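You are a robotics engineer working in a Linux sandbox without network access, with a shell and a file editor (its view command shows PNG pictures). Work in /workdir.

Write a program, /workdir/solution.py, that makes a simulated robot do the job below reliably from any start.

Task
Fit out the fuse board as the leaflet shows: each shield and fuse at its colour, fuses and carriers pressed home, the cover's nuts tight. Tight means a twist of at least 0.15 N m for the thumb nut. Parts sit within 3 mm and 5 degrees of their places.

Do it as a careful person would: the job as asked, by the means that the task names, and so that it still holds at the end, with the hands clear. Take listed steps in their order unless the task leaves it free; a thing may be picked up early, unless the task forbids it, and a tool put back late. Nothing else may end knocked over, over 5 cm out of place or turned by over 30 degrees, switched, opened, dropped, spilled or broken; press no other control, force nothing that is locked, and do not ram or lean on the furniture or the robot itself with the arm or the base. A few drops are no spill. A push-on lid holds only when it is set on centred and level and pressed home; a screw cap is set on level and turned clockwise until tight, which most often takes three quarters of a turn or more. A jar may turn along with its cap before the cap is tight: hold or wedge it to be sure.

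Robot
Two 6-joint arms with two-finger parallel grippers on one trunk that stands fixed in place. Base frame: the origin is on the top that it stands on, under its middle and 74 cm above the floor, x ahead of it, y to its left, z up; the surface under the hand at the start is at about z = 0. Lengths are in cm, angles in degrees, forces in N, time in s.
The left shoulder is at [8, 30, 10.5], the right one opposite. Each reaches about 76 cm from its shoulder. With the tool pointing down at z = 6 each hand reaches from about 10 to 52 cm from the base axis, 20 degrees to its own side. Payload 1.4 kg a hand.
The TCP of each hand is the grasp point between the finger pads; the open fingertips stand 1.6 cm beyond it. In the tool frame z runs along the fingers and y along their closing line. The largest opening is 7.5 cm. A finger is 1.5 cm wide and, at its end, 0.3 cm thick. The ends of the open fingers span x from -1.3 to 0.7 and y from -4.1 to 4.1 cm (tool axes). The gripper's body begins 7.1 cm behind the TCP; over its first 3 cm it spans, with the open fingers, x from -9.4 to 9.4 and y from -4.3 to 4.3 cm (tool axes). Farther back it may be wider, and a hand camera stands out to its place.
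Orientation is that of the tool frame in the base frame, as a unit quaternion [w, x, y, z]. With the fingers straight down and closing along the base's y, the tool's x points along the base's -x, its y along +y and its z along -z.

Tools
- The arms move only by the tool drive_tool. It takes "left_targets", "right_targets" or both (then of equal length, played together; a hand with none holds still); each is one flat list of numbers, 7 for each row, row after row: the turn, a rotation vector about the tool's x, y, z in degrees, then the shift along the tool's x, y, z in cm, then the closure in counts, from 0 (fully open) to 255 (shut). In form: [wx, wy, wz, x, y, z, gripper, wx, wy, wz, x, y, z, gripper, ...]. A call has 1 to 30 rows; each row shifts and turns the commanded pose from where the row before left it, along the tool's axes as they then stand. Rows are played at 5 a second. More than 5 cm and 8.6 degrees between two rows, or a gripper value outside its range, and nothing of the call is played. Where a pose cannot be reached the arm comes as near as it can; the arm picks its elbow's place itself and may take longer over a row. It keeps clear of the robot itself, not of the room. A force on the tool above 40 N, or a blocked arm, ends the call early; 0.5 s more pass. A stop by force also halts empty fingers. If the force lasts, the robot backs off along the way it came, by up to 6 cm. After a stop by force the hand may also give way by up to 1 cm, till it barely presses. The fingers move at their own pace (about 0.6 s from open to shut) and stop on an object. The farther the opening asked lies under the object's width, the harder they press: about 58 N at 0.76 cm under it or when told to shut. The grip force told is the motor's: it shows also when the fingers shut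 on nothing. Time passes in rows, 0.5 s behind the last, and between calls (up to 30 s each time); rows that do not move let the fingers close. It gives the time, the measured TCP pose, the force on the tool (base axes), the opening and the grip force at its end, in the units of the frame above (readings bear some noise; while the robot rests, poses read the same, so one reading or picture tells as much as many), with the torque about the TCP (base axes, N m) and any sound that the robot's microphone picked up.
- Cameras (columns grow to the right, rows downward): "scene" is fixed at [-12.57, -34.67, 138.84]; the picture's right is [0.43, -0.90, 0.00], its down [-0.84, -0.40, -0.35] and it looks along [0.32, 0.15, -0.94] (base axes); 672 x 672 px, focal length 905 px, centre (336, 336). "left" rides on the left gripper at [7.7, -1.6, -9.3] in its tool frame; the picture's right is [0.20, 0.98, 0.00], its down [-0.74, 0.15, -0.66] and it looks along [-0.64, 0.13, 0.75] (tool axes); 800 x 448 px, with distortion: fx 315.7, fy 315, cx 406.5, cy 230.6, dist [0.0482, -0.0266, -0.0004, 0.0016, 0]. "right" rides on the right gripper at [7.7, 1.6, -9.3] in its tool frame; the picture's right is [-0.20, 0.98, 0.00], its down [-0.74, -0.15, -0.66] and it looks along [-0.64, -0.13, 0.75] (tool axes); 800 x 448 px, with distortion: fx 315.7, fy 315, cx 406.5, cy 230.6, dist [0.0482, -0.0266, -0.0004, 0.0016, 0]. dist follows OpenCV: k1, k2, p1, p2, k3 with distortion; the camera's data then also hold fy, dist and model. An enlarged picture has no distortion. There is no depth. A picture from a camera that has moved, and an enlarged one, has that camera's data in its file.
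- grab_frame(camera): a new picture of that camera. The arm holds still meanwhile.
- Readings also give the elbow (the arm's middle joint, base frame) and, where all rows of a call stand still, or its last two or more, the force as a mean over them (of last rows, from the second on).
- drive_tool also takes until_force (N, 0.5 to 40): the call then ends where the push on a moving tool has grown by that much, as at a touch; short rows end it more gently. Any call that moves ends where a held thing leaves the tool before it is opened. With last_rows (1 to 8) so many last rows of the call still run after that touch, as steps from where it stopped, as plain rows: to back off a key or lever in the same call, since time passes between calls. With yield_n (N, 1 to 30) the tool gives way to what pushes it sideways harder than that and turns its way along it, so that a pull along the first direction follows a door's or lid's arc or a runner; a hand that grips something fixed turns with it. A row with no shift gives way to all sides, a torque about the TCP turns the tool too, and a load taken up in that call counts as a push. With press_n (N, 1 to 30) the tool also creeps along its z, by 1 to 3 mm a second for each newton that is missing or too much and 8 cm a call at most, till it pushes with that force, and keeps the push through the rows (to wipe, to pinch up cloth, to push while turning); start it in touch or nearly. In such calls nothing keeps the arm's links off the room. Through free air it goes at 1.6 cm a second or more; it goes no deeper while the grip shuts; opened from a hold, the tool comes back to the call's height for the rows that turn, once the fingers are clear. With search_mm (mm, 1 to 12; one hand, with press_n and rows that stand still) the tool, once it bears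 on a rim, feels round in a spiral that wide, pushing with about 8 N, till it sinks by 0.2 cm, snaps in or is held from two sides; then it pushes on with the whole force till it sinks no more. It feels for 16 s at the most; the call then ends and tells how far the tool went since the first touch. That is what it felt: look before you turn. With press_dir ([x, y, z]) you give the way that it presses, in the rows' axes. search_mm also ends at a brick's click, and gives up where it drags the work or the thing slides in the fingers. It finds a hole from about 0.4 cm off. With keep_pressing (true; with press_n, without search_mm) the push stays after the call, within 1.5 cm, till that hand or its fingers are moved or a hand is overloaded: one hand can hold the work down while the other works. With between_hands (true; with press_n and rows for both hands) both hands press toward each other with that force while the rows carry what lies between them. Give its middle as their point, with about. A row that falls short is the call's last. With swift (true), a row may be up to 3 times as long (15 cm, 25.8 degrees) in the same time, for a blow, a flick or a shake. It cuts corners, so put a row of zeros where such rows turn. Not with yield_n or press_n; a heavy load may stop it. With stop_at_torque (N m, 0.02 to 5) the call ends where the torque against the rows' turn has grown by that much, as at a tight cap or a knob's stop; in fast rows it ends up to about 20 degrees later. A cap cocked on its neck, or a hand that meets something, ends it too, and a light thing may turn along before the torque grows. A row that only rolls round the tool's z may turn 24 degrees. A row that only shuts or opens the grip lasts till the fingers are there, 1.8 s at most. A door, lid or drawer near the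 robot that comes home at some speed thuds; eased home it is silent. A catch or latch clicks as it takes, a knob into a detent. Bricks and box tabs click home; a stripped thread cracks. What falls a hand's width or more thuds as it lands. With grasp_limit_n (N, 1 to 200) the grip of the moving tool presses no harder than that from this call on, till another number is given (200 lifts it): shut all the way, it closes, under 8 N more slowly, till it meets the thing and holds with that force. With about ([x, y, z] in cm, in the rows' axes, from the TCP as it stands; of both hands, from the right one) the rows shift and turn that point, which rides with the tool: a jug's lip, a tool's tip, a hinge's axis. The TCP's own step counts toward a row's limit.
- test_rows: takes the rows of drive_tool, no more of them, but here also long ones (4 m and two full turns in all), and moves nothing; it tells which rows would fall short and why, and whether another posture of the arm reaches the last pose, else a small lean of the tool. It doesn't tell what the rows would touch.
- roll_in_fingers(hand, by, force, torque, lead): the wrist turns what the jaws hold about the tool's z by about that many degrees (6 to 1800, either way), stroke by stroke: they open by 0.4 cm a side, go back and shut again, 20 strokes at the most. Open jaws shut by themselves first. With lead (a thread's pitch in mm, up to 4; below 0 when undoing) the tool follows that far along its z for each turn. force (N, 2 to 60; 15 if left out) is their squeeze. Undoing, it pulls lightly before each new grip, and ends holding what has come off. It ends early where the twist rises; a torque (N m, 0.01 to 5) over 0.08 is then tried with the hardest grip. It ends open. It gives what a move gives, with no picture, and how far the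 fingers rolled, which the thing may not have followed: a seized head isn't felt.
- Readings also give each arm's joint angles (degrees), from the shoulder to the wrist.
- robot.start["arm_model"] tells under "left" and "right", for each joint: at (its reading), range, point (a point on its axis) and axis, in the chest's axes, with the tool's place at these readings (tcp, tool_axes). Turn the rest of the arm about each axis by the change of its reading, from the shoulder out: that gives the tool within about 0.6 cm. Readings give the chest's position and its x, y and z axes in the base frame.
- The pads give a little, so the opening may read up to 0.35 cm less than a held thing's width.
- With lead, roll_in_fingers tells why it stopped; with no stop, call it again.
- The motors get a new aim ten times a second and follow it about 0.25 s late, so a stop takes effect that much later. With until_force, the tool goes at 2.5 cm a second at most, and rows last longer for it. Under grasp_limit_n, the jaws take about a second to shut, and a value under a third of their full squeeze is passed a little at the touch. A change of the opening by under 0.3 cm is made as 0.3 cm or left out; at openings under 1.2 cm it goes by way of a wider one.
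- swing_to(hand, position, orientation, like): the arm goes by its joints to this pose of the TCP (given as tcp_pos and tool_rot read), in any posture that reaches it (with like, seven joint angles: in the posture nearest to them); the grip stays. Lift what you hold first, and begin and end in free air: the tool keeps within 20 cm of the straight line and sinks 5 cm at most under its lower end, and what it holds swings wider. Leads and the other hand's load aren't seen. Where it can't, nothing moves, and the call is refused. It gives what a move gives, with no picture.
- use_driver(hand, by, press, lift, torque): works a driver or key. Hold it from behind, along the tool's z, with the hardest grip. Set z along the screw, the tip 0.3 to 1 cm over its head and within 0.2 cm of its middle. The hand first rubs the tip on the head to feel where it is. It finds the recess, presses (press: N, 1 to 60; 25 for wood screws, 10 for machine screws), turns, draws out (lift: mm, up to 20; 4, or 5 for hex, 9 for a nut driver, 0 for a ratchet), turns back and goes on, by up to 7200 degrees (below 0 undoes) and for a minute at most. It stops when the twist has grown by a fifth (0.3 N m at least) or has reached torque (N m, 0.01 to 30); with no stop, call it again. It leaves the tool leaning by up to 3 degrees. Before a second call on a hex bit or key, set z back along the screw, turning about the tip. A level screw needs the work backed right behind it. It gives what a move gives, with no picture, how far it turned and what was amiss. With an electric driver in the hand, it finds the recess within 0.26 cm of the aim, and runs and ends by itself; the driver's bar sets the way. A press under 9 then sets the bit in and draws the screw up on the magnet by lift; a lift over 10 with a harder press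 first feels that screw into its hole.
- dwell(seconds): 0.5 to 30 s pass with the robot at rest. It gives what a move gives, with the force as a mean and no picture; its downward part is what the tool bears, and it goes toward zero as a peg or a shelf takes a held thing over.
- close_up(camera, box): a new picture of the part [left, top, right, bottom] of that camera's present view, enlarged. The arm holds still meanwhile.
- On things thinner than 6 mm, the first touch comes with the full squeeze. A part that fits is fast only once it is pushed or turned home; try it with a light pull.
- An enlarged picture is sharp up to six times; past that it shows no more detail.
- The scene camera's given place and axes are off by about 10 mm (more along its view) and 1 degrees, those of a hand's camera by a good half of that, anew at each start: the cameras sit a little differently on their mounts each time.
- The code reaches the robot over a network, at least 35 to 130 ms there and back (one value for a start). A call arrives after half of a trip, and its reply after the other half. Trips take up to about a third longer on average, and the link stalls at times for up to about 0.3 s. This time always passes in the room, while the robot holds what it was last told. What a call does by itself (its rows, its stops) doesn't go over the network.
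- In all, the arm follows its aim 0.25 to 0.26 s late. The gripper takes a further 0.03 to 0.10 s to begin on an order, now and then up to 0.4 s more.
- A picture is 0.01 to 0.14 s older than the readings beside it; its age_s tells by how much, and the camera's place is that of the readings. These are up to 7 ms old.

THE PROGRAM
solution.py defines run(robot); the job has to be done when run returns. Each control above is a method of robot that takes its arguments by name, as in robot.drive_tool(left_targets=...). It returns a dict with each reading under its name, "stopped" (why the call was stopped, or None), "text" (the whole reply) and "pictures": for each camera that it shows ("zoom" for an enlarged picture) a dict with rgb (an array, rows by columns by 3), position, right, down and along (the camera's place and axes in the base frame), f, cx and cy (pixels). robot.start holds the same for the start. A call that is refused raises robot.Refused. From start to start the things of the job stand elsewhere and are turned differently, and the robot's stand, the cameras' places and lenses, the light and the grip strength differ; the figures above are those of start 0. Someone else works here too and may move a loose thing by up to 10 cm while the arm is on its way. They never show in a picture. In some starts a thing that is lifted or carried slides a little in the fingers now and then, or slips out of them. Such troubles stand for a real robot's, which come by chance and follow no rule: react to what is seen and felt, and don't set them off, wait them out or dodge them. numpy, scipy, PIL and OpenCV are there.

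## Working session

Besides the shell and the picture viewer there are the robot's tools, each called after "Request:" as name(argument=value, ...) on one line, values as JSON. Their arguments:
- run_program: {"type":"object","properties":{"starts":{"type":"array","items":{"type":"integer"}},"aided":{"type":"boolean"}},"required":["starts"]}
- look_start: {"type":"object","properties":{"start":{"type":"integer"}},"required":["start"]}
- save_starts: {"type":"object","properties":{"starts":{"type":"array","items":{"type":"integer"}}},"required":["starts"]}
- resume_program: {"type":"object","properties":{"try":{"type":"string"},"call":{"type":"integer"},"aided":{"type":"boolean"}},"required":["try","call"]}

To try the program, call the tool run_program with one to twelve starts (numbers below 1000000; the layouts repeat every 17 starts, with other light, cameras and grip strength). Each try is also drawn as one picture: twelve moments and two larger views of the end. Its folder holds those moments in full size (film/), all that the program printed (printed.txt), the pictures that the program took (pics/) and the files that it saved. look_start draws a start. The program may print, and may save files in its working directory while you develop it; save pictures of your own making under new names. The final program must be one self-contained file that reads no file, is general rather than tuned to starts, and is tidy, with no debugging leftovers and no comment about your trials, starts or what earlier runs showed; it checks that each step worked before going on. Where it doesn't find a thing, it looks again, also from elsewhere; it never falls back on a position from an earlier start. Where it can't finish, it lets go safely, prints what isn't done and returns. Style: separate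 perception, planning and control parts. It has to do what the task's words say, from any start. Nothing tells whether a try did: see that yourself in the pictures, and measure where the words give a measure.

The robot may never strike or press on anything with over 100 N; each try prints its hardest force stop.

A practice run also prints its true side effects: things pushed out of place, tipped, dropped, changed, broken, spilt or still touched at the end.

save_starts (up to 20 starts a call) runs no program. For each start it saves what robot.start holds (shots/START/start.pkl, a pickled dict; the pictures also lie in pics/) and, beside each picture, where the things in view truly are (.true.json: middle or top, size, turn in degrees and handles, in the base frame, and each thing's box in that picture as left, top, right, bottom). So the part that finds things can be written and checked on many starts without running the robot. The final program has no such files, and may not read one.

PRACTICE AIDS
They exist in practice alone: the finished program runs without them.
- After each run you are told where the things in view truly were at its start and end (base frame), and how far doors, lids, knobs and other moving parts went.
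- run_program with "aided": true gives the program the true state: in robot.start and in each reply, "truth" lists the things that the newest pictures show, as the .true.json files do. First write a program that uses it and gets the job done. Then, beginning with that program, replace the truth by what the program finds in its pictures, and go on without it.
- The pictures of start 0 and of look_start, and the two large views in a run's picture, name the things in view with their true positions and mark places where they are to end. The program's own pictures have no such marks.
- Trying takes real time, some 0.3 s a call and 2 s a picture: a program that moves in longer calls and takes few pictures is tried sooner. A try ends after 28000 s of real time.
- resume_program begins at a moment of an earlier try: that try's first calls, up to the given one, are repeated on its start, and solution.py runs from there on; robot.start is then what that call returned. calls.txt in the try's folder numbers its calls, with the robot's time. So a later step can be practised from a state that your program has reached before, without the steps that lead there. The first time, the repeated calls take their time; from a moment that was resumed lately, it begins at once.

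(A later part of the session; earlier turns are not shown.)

Request:
run_program(starts=[15])

```text
start 15: the program ran to its end; ended at 91 s after 71 calls; force stops 0; side effects: none; picture: runs/008_start15/film.png
truly, at the start (base frame, cm): white fuse shield middle [44.7, 56.2, 0.5], turned -86.0 degrees; blue fuse shield middle [48.4, 41.3, 0.5], turned -132.0 degrees; red fuse shield middle [49.8, 74.4, 0.5], turned -4.0 degrees; green fuse shield middle [36.2, 59.1, 0.5], turned -58.0 degrees; fuse cover middle [47.4, 1.8, 2.6], turned 128.0 degrees; white cartridge fuse middle [34.6, 57.0, 1.3], turned -137.0 degrees; blue cartridge fuse middle [37.9, 47.4, 0.5], turned 126.0 degrees; red cartridge fuse middle [20.7, 64.8, 0.6], turned -124.0 degrees; green cartridge fuse middle [25.3, 53.1, 0.8], turned -166.0 degrees; fuse carrier middle [14.0, 25.0, 1.6], turned 38.0 degrees; fuse carrier middle [17.1, 7.2, 1.6], turned -135.0 degrees; fuse carrier middle [32.8, 4.9, 1.6], turned -126.0 degrees; fuse carrier middle [10.1, 3.3, 1.6], turned 28.0 degrees; thumb nut middle [37.8, 67.4, 0.7], turned -38.0 degrees; thumb nut middle [12.6, 59.8, 0.7], turned -70.0 degrees; fuse rest middle [21.0, 53.9, 1.2], turned -71.0 degrees
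truly, at the end (base frame, cm): white fuse shield middle [44.7, 56.2, 0.5], turned -86.0 degrees; blue fuse shield middle [48.4, 41.3, 0.5], turned -132.0 degrees; red fuse shield middle [49.8, 74.4, 0.5], turned -4.0 degrees; green fuse shield middle [36.2, 59.1, 0.5], turned -58.0 degrees; fuse cover middle [47.4, 1.8, 2.6], turned 128.0 degrees; white cartridge fuse middle [34.6, 57.0, 1.3], turned -137.0 degrees; blue cartridge fuse middle [37.9, 47.4, 0.5], turned 126.0 degrees; red cartridge fuse middle [20.7, 64.8, 0.6], turned -124.0 degrees; green cartridge fuse middle [25.3, 53.1, 0.8], turned -166.0 degrees; fuse carrier middle [14.0, 25.0, 1.6], turned 38.0 degrees; fuse carrier middle [17.1, 7.2, 1.6], turned -135.0 degrees; fuse carrier middle [32.8, 4.9, 1.6], turned -126.0 degrees; fuse carrier middle [10.1, 3.3, 1.6], turned 28.0 degrees; thumb nut middle [37.8, 67.4, 0.7], turned -38.0 degrees; thumb nut middle [12.6, 59.8, 0.7], turned -70.0 degrees; fuse rest middle [21.0, 53.9, 1.2], turned -71.0 degrees
m [ 35.  -45.    0.7] pos [35.04, -45.17, 1.17] [0.004, 0.002, 1.0, -0.003] [0.37, 0.06, 0.8] None []
z aim [ 35.  -45.    0.4] pos [35.07, -45.12, 0.83] [0.003, 0.001, 1.0, -0.002] [-0.45, 0.58, 0.79] None []
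z aim [ 35.  -45.    0.1] pos [35.08, -45.15, 0.57] [0.003, 0.001, 1.0, -0.003] [-0.29, -0.08, 0.93] None []
z aim [ 35.  -45.   -0.2] pos [35.19, -45.18, 0.26] [0.003, 0.001, 1.0, -0.003] [-0.01, -0.06, 1.17] None []
z aim [ 35.  -45.   -0.5] pos [35.12, -45.13, -0.01] [0.003, 0.001, 1.0, -0.003] [-0.22, -0.24, 0.72] None []
z aim [ 35.  -45.   -0.2] pos [35.09, -45.1, 0.01] [0.003, 0.001, 1.0, -0.002] [-0.48, -0.03, 0.44] None []
z aim [ 35.  -45.    0.2] pos [34.92, -45.03, 0.06] [-0.001, 0.001, 1.0, 0.0] [-1.35, 0.33, -0.45] None []
z aim [ 35.  -45.    0.6] pos [34.88, -45.0, 0.3] [-0.004, 0.001, 1.0, 0.001] [-0.97, 0.29, -0.91] None []
z aim [ 35. -45.   1.] pos [34.81, -44.96, 0.54] [-0.007, 0.0, 1.0, 0.002] [-0.58, 0.06, -1.44] None []
z aim [ 35.  -45.    1.4] pos [34.82, -44.96, 0.86] [-0.008, 0.0, 1.0, 0.003] [0.19, -0.26, -1.4] None []
z aim [ 35.  -45.    1.8] pos [34.82, -45.02, 1.23] [-0.008, 0.001, 1.0, 0.003] [0.2, 0.17, -1.28] None []
swing aim [ 20. -50.   8.] pos [20.18, -50.19, 8.02] [-0.001, -0.341, 0.94, -0.001] [1.5, -0.7, 0.8] None []
swing aim [ 45. -48.   8.] pos [44.98, -47.98, 8.25] [0.003, 0.764, 0.645, 0.002] [-0.9, 0.7, -0.5] None []
until aim [ 35. -45.   0.] pos [35.11, -45.07, 0.33] [0.004, 0.002, 1.0, -0.001] [1.6, -1.0, 0.6] None []
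still aim [ 35. -45.   0.] pos [35.08, -45.07, 0.31] [0.004, 0.002, 1.0, -0.001] [0.08, -0.35, 0.67] None []
press20 aim [ 35. -45.   0.] pos [35.11, -45.14, -5.7] [0.004, 0.002, 1.0, -0.001] [0.13, -0.13, 1.38] None []
still aim [ 35. -45.   0.] pos [35.1, -45.13, -5.69] [0.004, 0.002, 1.0, -0.001] [-0.26, -0.2, 0.66] None []
up3 aim [ 35. -45.   3.] pos [34.48, -44.82, -3.53] [-0.009, 0.002, 1.0, 0.005] [0.9, -0.6, -1.6] None []
swing aim [ 35. -45.   5.] pos [34.87, -44.96, 4.64] [-0.004, 0.002, 1.0, 0.003] [-0.7, 0.6, -1.4] None []
near aim [ 15. -22.   6.] pos [15.2, -21.75, 5.99] [0.002, -0.173, 0.985, 0.0] [1.4, -0.3, 0.0] None []
near2 aim [ 12. -38.   5.] pos [17.01, -26.86, 5.7] [0.003, -0.006, 1.0, 0.0] [1.3, 0.9, 0.8] None ["right hand out of reach, approached as far as the arm can: row 3 (row 3: the arm would meet the robot's body; short by 1.1 cm and 4.0 degrees)"]
back aim [ 25. -45.   8.] pos [30.58, -21.29, 8.7] [0.005, -0.258, 0.966, 0.001] [-3.1, -1.7, -1.5] None []
```

```bash
cd /workdir; cat $(ls -d runs/* | tail -1)/printed.txt | cut -c1-420
```

```text
swing aim [ 35. -45.   8.] pos [35.19, -45.06, 7.79] [-0.003, 0.004, 1.0, 0.001] [2.4, -1.5, 0.3] None []
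z aim [ 35.  -45.    1.9] pos [35.04, -45.14, 2.42] [0.004, 0.001, 1.0, -0.003] [-0.03, -0.24, 0.85] None []
z aim [ 35.  -45.    1.6] pos [34.95, -45.1, 2.0] [0.004, 0.001, 1.0, -0.003] [-0.44, 0.26, 0.89] None []
z aim [ 35.  -45.    1.3] pos [34.99, -45.12, 1.76] [0.004, 0.001, 1.0, -0.003] [-0.07, -0.32, 0.79] None []
z aim [ 35. -45.   1.] pos [35.01, -45.14, 1.44] [0.004, 0.002, 1.0, -0.003] [-0.42, -0.19, 0.91] None []
z aim [ 35.  -45.    0.7] pos [35.04, -45.17, 1.17] [0.004, 0.002, 1.0, -0.003] [0.37, 0.06, 0.8] None []
z aim [ 35.  -45.    0.4] pos [35.07, -45.12, 0.83] [0.003, 0.001, 1.0, -0.002] [-0.45, 0.58, 0.79] None []
z aim [ 35.  -45.    0.1] pos [35.08, -45.15, 0.57] [0.003, 0.001, 1.0, -0.003] [-0.29, -0.08, 0.93] None []
z aim [ 35.  -45.   -0.2] pos [35.19, -45.18, 0.26] [0.003, 0.001, 1.0, -0.003] [-0.01, -0.06, 1.17] None []
z aim [ 35.  -45.   -0.5] pos [35.12, -45.13, -0.01] [0.003, 0.001, 1.0, -0.003] [-0.22, -0.24, 0.72] None []
z aim [ 35.  -45.   -0.2] pos [35.09, -45.1, 0.01] [0.003, 0.001, 1.0, -0.002] [-0.48, -0.03, 0.44] None []
z aim [ 35.  -45.    0.2] pos [34.92, -45.03, 0.06] [-0.001, 0.001, 1.0, 0.0] [-1.35, 0.33, -0.45] None []
z aim [ 35.  -45.    0.6] pos [34.88, -45.0, 0.3] [-0.004, 0.001, 1.0, 0.001] [-0.97, 0.29, -0.91] None []
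z aim [ 35. -45.   1.] pos [34.81, -44.96, 0.54] [-0.007, 0.0, 1.0, 0.002] [-0.58, 0.06, -1.44] None []
z aim [ 35.  -45.    1.4] pos [34.82, -44.96, 0.86] [-0.008, 0.0, 1.0, 0.003] [0.19, -0.26, -1.4] None []
z aim [ 35.  -45.    1.8] pos [34.82, -45.02, 1.23] [-0.008, 0.001, 1.0, 0.003] [0.2, 0.17, -1.28] None []
swing aim [ 20. -50.   8.] pos [20.18, -50.19, 8.02] [-0.001, -0.341, 0.94, -0.001] [1.5, -0.7, 0.8] None []
swing aim [ 45. -48.   8.] pos [44.98, -47.98, 8.25] [0.003, 0.764, 0.645, 0.002] [-0.9, 0.7, -0.5] None []
until aim [ 35. -45.   0.] pos [35.11, -45.07, 0.33] [0.004, 0.002, 1.0, -0.001] [1.6, -1.0, 0.6] None []
still aim [ 35. -45.   0.] pos [35.08, -45.07, 0.31] [0.004, 0.002, 1.0, -0.001] [0.08, -0.35, 0.67] None []
press20 aim [ 35. -45.   0.] pos [35.11, -45.14, -5.7] [0.004, 0.002, 1.0, -0.001] [0.13, -0.13, 1.38] None []
still aim [ 35. -45.   0.] pos [35.1, -45.13, -5.69] [0.004, 0.002, 1.0, -0.001] [-0.26, -0.2, 0.66] None []
up3 aim [ 35. -45.   3.] pos [34.48, -44.82, -3.53] [-0.009, 0.002, 1.0, 0.005] [0.9, -0.6, -1.6] None []
swing aim [ 35. -45.   5.] pos [34.87, -44.96, 4.64] [-0.004, 0.002, 1.0, 0.003] [-0.7, 0.6, -1.4] None []
near aim [ 15. -22.   6.] pos [15.2, -21.75, 5.99] [0.002, -0.173, 0.985, 0.0] [1.4, -0.3, 0.0] None []
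near2 aim [ 12. -38.   5.] pos [17.01, -26.86, 5.7] [0.003, -0.006, 1.0, 0.0] [1.3, 0.9, 0.8] None ["right hand out of reach, approached as far as the arm can: row 3 (row 3: the arm would meet the robot's body; short by 1.1 cm and 4.0 degrees)"]
back aim [ 25. -45.   8.] pos [30.58, -21.29, 8.7] [0.005, -0.258, 0.966, 0.001] [-3.1, -1.7, -1.5] None []
```

```bash
cd /workdir; ls; ls dev runs; wc -l dev/*.py
```

```text
dev
mont.py
pics
runs
shots
solution.py
start0
v
dev:
__pycache__
ba.pkl
ba.py
ba2.pkl
base.py
boardfit.py
edge0.py
fingerfit.py
fingerfit2.py
kcal.py
kcal2.py
kin0.py
kobs.pkl
partfit.py
rough.py
ws.py

runs:
002_start4
003_start4
004_start4
005_start16
005_start2
005_start9
006_start2
007_start2
008_start15
   31 dev/ba.py
   86 dev/base.py
   53 dev/boardfit.py
  101 dev/edge0.py
   25 dev/fingerfit.py
   33 dev/fingerfit2.py
   29 dev/kcal.py
   27 dev/kcal2.py
   20 dev/kin0.py
   59 dev/partfit.py
   26 dev/rough.py
    9 dev/ws.py
  499 total
```

```bash
cd /workdir; cat dev/base.py; cat dev/edge0.py
```

```text
import os, sys, time, pickle, math
import numpy as np, cv2
from scipy.spatial.transform import Rotation as Rot
np.set_printoptions(precision=2,suppress=True,linewidth=200)
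def rv(v):  return cv2.Rodrigues(np.radians(np.asarray(v,float)))[0]
def logr(R): return np.degrees(Rot.from_matrix(R).as_rotvec())
def mk(R=None,p=(0,0,0)):
    T=np.eye(4)
    if R is not None: T[:3,:3]=R
    T[:3,3]=p; return T
def inv(T): return mk(T[:3,:3].T,-T[:3,:3].T@T[:3,3])
DOWN=np.diag([-1.,1,-1])
def down(p,yaw=0,pitch=0,roll=0): return mk(rv([0,0,yaw])@DOWN@rv([0,pitch,0])@rv([roll,0,0]),p)
def pose(r,h):
    q=r[h+'_tool_rot']; return mk(Rot.from_quat([q[1],q[2],q[3],q[0]]).as_matrix(),r[h+'_tcp_pos'])
def campose(p):
    R=np.column_stack([p['right'],p['down'],p['along']]); u,_,v=np.linalg.svd(R); return mk(u@v,p['position'])
J=[0,1,3,4,5,6]
class Kin:
    def __init__(s,start,h):
        m=start['arm_model'][h]; c=np.array(start['chest position'])
        s.at=np.array(m['at'])[J]; s.P=np.array(m['point'])[J]+c; s.A=np.array(m['axis'])[J]; s.A/=np.linalg.norm(s.A,axis=1)[:,None]
        s.rng=np.array(m['range'])[J]; R=np.array(m['tool_axes']).T; u,_,v=np.linalg.svd(R); s.E=mk(u@v,np.array(m['tcp'])+c)
    def fk(s,q,full=False):
        T=np.eye(4);P=[];A=[]
        for i in range(6):
            P.append(T[:3,:3]@s.P[i]+T[:3,3]);A.append(T[:3,:3]@s.A[i])
            R=rv(s.A[i]*(q[i]-s.at[i])); T=T@mk(R,s.P[i]-R@s.P[i])
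        T=T@s.E
        return (T,np.array(P),np.array(A)) if full else T
    def jac(s,q):
        T,P,A=s.fk(q,True); return T,np.vstack([np.cross(A,T[:3,3]-P).T*math.pi/180,A.T])
    def ik(s,T,q=None):
        if q is None:
            d=T[:3,3]-s.P[0]; az=math.degrees(math.atan2(d[1],d[0])); yaw=math.degrees(math.atan2(-T[0,1],T[1,1]))
            sg=s.A[0][2]; q=np.array([az*np.sign(sg),25,85,70,90,((yaw-az+180)%360-180)*np.sign(s.A[5][2])])
        q=np.array(q,float)
        for i in range(40):
            F,Jm=s.jac(q); e=np.r_[T[:3,3]-F[:3,3],logr(T[:3,:3]@F[:3,:3].T)]
            if np.abs(e).max()<1e-3: return q
            d=np.linalg.solve(Jm.T@Jm+1e-4*np.eye(6),Jm.T@e); q+=d*min(1,25/np.abs(d).max())
        return None
    def margin(s,q): return -99 if q is None else min((q-s.rng[:,0]).min(),(s.rng[:,1]-q).min())
class Bot:
    def __init__(s,robot):
        s.r=robot; s.last=robot.start; s.log=[]; s.n=0
        s.kin={h:Kin(robot.start,h) for h in('left','right')} if 'arm_model' in robot.start else {h:Kin(pickle.load(open('/workdir/shots/0/start.pkl','rb')),h) for h in('left','right')}
        s.aim={h:pose(s.last,h) for h in('left','right')}; s.grip={'left':0,'right':0}
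    def call(s,name,**k):
        r=getattr(s.r,name)(**k); s.n+=1
        if 'clock' in r and 'left_tcp_pos' in r: s.last=r
        return r
    def q(s,h): return np.array(s.last[h+'_joint angles'])[J]
    def T(s,h): return pose(s.last,h)
    def play(s,h,poses,grip=None,**k):
        if grip is not None: s.grip[h]=grip
        for i in range(0,len(poses),30):
            rows=[];A=s.aim[h]
            for T in poses[i:i+30]:
                D=inv(A)@T; rows+=list(logr(D[:3,:3]))+list(D[:3,3])+[s.grip[h]]; A=T
            r=s.call('drive_tool',**{h+'_targets':[float(x) for x in rows]},**k); s.aim[h]=A
            if r['stopped']: s.aim[h]=s.T(h); print('stopped',r['stopped']); break
        return r
    def line(s,h,T,step=4,ang=8,**k):
        A=s.aim[h]; w=logr(A[:3,:3].T@T[:3,:3]); d=T[:3,3]-A[:3,3]
        n=max(1,math.ceil(np.linalg.norm(d)/step),math.ceil(np.linalg.norm(w)/ang))
        return s.play(h,[mk(A[:3,:3]@rv(w*i/n),A[:3,3]+d*i/n) for i in range(1,n+1)],**k)
    def joint(s,h,T,**k):
        K=s.kin[h]; q0=K.ik(s.aim[h],s.q(h)); q1=K.ik(T)
        if K.margin(q1)<0: print('unreachable',T[:3,3],q1); return None
        n=1
        while True:
            P=[K.fk(q0+(q1-q0)*i/n) for i in range(n+1)]
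            if all(np.linalg.norm(a[:3,3]-b[:3,3])<4.5 and np.linalg.norm(logr(a[:3,:3].T@b[:3,:3]))<8.3 for a,b in zip(P,P[1:])): break
            n+=1
        return s.play(h,P[1:],**k)
    def shot(s,cam,box=None,tag=None):
        r=s.call('grab_frame',camera=cam) if box is None else s.call('close_up',camera=cam,box=[float(b) for b in box])
        p=r['pictures'][cam if box is None else 'zoom']
        s.log.append(dict(cam=cam,tag=tag,pic=p,read={k:v for k,v in s.last.items() if k not in('pictures','text')},aim={h:a.copy() for h,a in s.aim.items()}))
        return p
    def save(s): pickle.dump(s.log,open('log.pkl','wb'))
MOUNT={'left':mk(rv([-34.3,-27.98,74.78]),[7.74,-1.6,-9.33]),'right':mk(rv([-29.44,-36.27,96.87]),[7.74,1.6,-9.33])}
def boxat(Q,zoom):
    x=Q[:2]/Q[2]; r2=x@x; u=x*(1+.0482*r2-.0266*r2*r2)*315.5+[406.5,230.6]; h=np.array([400,224])/zoom
    u=np.clip(u,h,np.array([800,448])-h); return [*(u-h),*(u+h)]
from base import *
def unit(v):
    v=np.asarray(v,float); return v/np.maximum(np.linalg.norm(v,axis=-1,keepdims=True),1e-9)
EX,EY,EZ=np.eye(3)
ANY=(0,0,0)
class Shape:
    def __init__(s): s.rows=[]; s.solids=[]; s.tags=[]
    def _add(s,P,D,A,B,r,kind,step,w,tag):
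        n=len(P); b=lambda v,k:np.broadcast_to(np.asarray(v,float),(n,k))
        s.rows.append(np.hstack([P,b(D,3),b(A,3),b(B,3),b(r,1),b(kind,1),b(unit(step),3),b(w,1)])); s.tags+=[tag]*n
    def line(s,p,q,a,b,n,r=0,kind=0,step=ANY,w=1,tag='',trim=0.12):
        p,q=np.array(p,float),np.array(q,float); D=unit(q-p); t=np.linspace(0,1,n)[:,None]
        p,q=p+D*trim,q-D*trim
        s._add(p+(q-p)*t,D,a,b,r,kind,step,w,tag)
    def patch(s,x0,x1,y0,y1,z,n,step,tag=''):
        for y,o in((y0,-EY),(y1,EY)): s.line((x0,y,z),(x1,y,z),EZ,o,n[0],0,1,step,tag=tag)
        for x,o in((x0,-EX),(x1,EX)): s.line((x,y0,z),(x,y1,z),EZ,o,n[1],0,1,step,tag=tag)
    def solid(s,lo,hi,r=0):
        A=[*np.eye(3),*-np.eye(3)]; b=[*hi,*-np.array(lo)]
        s.solids.append((np.array(A),np.array(b)-0.3*r))
    def box(s,lo,hi,n,r=0,step=ANY,foot=True,tag='',w=1):
        lo,hi=np.array(lo,float),np.array(hi,float); s.solid(lo,hi,r); E=np.eye(3)
        for k in range(3):
            i,j=(k+1)%3,(k+2)%3
            for si in(-1,1):
                for sj in(-1,1):
                    a,b=E[i]*si,E[j]*sj
                    if n[k]==0 or (not foot and (a+b)[2]<0): continue
                    p=(lo+hi)/2+(a+b)*((hi-lo)/2-r); h=E[k]*((hi-lo)[k]/2-r)
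                    s.line(p-h,p+h,a,b,n[k],r,0,step,w,tag)
    def ring(s,c,axis,R,n,r=0,kind=0,step=ANY,w=1,tag='',side=1):
        axis=np.array(axis,float); u=unit(np.cross(axis,[.6,.48,.64])); v=np.cross(axis,u); t=np.arange(n)[:,None]*2*np.pi/n
        N=u*np.cos(t)+v*np.sin(t); s._add(np.array(c)+N*(R-r*side)-axis*r,np.cross(axis,N),axis,N*side,r,kind,step,w,tag)
    def rod(s,p,q,R,n,step=ANY,w=1,tag='',trim=0.1):
        p,q=np.array(p,float),np.array(q,float); D=unit(q-p)
        for k in(2,3):
            if n: s.line(p,q,0*D,0*D,n,R,k,step,w,tag,trim)
        u=unit(np.cross(D,[.6,.48,.64])); v=np.cross(D,u); t=np.arange(12)[:,None]*np.pi/6; N=u*np.cos(t)+v*np.sin(t)
        s.solids.append((np.vstack([N,D,-D]),np.r_[N@p+R*.965,D@q,-D@p]))
    def done(s):
        M=np.vstack(s.rows); s.P,s.D,s.A,s.B=M[:,0:3],M[:,3:6],M[:,6:9],M[:,9:12]; s.r,s.kind,s.step,s.w=M[:,12],M[:,13],M[:,14:17],M[:,17]; s.tags=np.array(s.tags); return s
    def outline(s,eye):
        V=unit(eye-s.P); fa,fb=(V*s.A).sum(1),(V*s.B).sum(1); N=unit(np.cross(s.D,V))
        sign=np.where(s.kind==2,1,np.where(s.kind==3,-1,np.where(s.kind==1,np.sign((N*s.B).sum(1)),np.sign((N*(s.A+s.B)).sum(1)))))
        N=N*sign[:,None]; crease=(s.kind==0)&(fa>0)&(fb>0)
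        dist=np.linalg.norm(np.cross(eye-s.P,s.D),axis=1); k=np.clip(s.r/dist,0,.9)[:,None]
        Nr=N*np.sqrt(1-k*k)+unit(V-s.D*(V*s.D).sum(1)[:,None])*k
        P=s.P+s.r[:,None]*np.where(crease[:,None],unit(s.A+s.B),Nr)
        seen=np.where(s.kind==0,np.maximum(fa,fb)>0.05,np.where(s.kind==1,fa>0.1,True))
        return P,N,seen,crease
def hidden(solids,eye,P,grow=-0.02):
    out=np.zeros(len(P),bool); V=P-eye
    for A,b in solids:
        num=(b+grow-A@eye)[None,:]; den=V@A.T
        with np.errstate(divide='ignore',invalid='ignore'): t=num/den
        t0=np.where(den<0,t,0).max(1); t1=np.where(den>0,t,1).min(1)
        out|=(t0<np.minimum(t1,1))&~((den==0)&(num<0)).any(1)
    return out
class View:
    def __init__(s,p,off=0.5):
        s.rgb=p['rgb']; s.f=p['f']; s.c=np.array([p['cx']-off,p['cy']-off]); s.T=campose(p); s.im=cv2.GaussianBlur(s.rgb.astype(np.float32),(0,0),0.8); s.h,s.w=s.rgb.shape[:2]
    def px(s,Q): return s.c+s.f*Q[...,:2]/np.maximum(Q[...,2:],1e-3)
def ap(T,P): return P@T[:3,:3].T+T[:3,3]
def measure(view,shape,M,reach,use_crease=0.0,mask=None):
    eye=inv(M)[:3,3]; P,N,seen,crease=shape.outline(eye)
    Q=ap(M,P); u=view.px(Q)
    ok=seen&(Q[:,2]>2)&(u>3).all(1)&(u[:,0]<view.w-4)&(u[:,1]<view.h-4)
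    if not use_crease: ok&=~crease
    i=np.flatnonzero(ok); i=i[~hidden(shape.solids,eye,P[i]+N[i]*0.03)]
    if mask is not None: i=i[~mask[u[i,1].astype(int),u[i,0].astype(int)]]
    if len(i)==0: return None
    u=u[i]; t=unit(view.px(ap(M,P[i]+0.01*shape.D[i]))-u); n=t[:,::-1]*[1,-1]
    n*=np.sign((n*(view.px(ap(M,P[i]+0.01*N[i]))-u)).sum(1))[:,None]
    s=np.arange(-reach-1,reach+2,dtype=np.float32); prof=0
    for k in(-1.5,0,1.5):
        g=((u+t*k)[:,None,:]+n[:,None,:]*s[None,:,None]).astype(np.float32)
        prof=prof+cv2.remap(view.im,g[...,0],g[...,1],cv2.INTER_LINEAR,borderMode=cv2.BORDER_REPLICATE)/3
    G=(prof[:,:-2]-prof[:,2:])/2; st=shape.step[i]; known=(np.abs(st).sum(1)>0)&~crease[i]
    S=np.where(known[:,None],(G*st[:,None,:]).sum(2),np.linalg.norm(G,axis=2))
    s=s[1:-1]; pk=np.zeros_like(S); pk[:,1:-1]=np.where((S[:,1:-1]>S[:,:-2])&(S[:,1:-1]>=S[:,2:]),S[:,1:-1],0)
    j=np.clip(np.argmax(pk*np.exp(-.5*(s/(0.8*reach))**2),1),1,len(s)-2); r=np.arange(len(i)); a,b,c=S[r,j-1],S[r,j],S[r,j+1]
    d=s[j]+np.clip(0.5*(a-c)/np.minimum(a-2*b+c,-1e-6),-1,1); good=pk[r,j]>2.5
    return dict(i=i,P=P[i],n=n,u=u,target=u+n*d[:,None],d=d,good=good,w=shape.w[i]*good*np.where(crease[i],use_crease,1)*np.clip(b/8,0,1),b=b)
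def jac(view,M,P,n):
    Q=ap(M,P); z=Q[:,2:]; g=view.f*np.hstack([n/z,-(n*Q[:,:2]).sum(1,keepdims=True)/z**2]); g=g@M[:3,:3]
    return np.hstack([g,np.cross(P,g)*np.pi/180])
def fit(views,shape,M,reaches=(16,8,4,3),prior=(3,3,3,5,5,5),crease=0,masks=None):
    M0=M.copy(); W0=1/np.array(prior,float)**2; fm=max(v.f for v in views)
    for reach in reaches:
        ms=[(v,measure(v,shape,M,max(3,int(reach*v.f/fm)),crease,None if masks is None else masks[k])) for k,v in enumerate(views)]; ms=[(v,m) for v,m in ms if m is not None]
        for it in range(5):
            D=inv(M0)@M; x=np.r_[D[:3,3],logr(D[:3,:3])]; H=np.diag(W0); g=-W0*x
            for v,m in ms:
                e=((m['target']-v.px(ap(M,m['P'])))*m['n']).sum(1); Jm=jac(v,M,m['P'],m['n']); sc=max(0.7,reach*v.f/fm*0.5*0.6**it); w=m['w']/(1+(e/sc)**2)**2/sc**2; m['e']=e
                H=H+Jm.T@(Jm*w[:,None]); g=g+Jm.T@(w*e)
            d=np.linalg.solve(H,g); M=M@mk(rv(d[3:]),d[:3])
    return M,ms
def draw(view,shape,M,m=None,scale=1):
    im=cv2.resize(view.rgb,None,fx=scale,fy=scale,interpolation=cv2.INTER_CUBIC).copy(); eye=inv(M)[:3,3]; P,N,seen,cr=shape.outline(eye); seen&=~hidden(shape.solids,eye,P+N*.03)&(ap(M,P)[:,2]>2)
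    for u,c in zip(view.px(ap(M,P[seen])),cr[seen]): cv2.circle(im,tuple(np.clip((u+.5)*scale-.5,-1e4,1e4).round().astype(int).tolist()),1,(0,255,255) if not c else (255,0,255),-1)
    return im[...,::-1]
```

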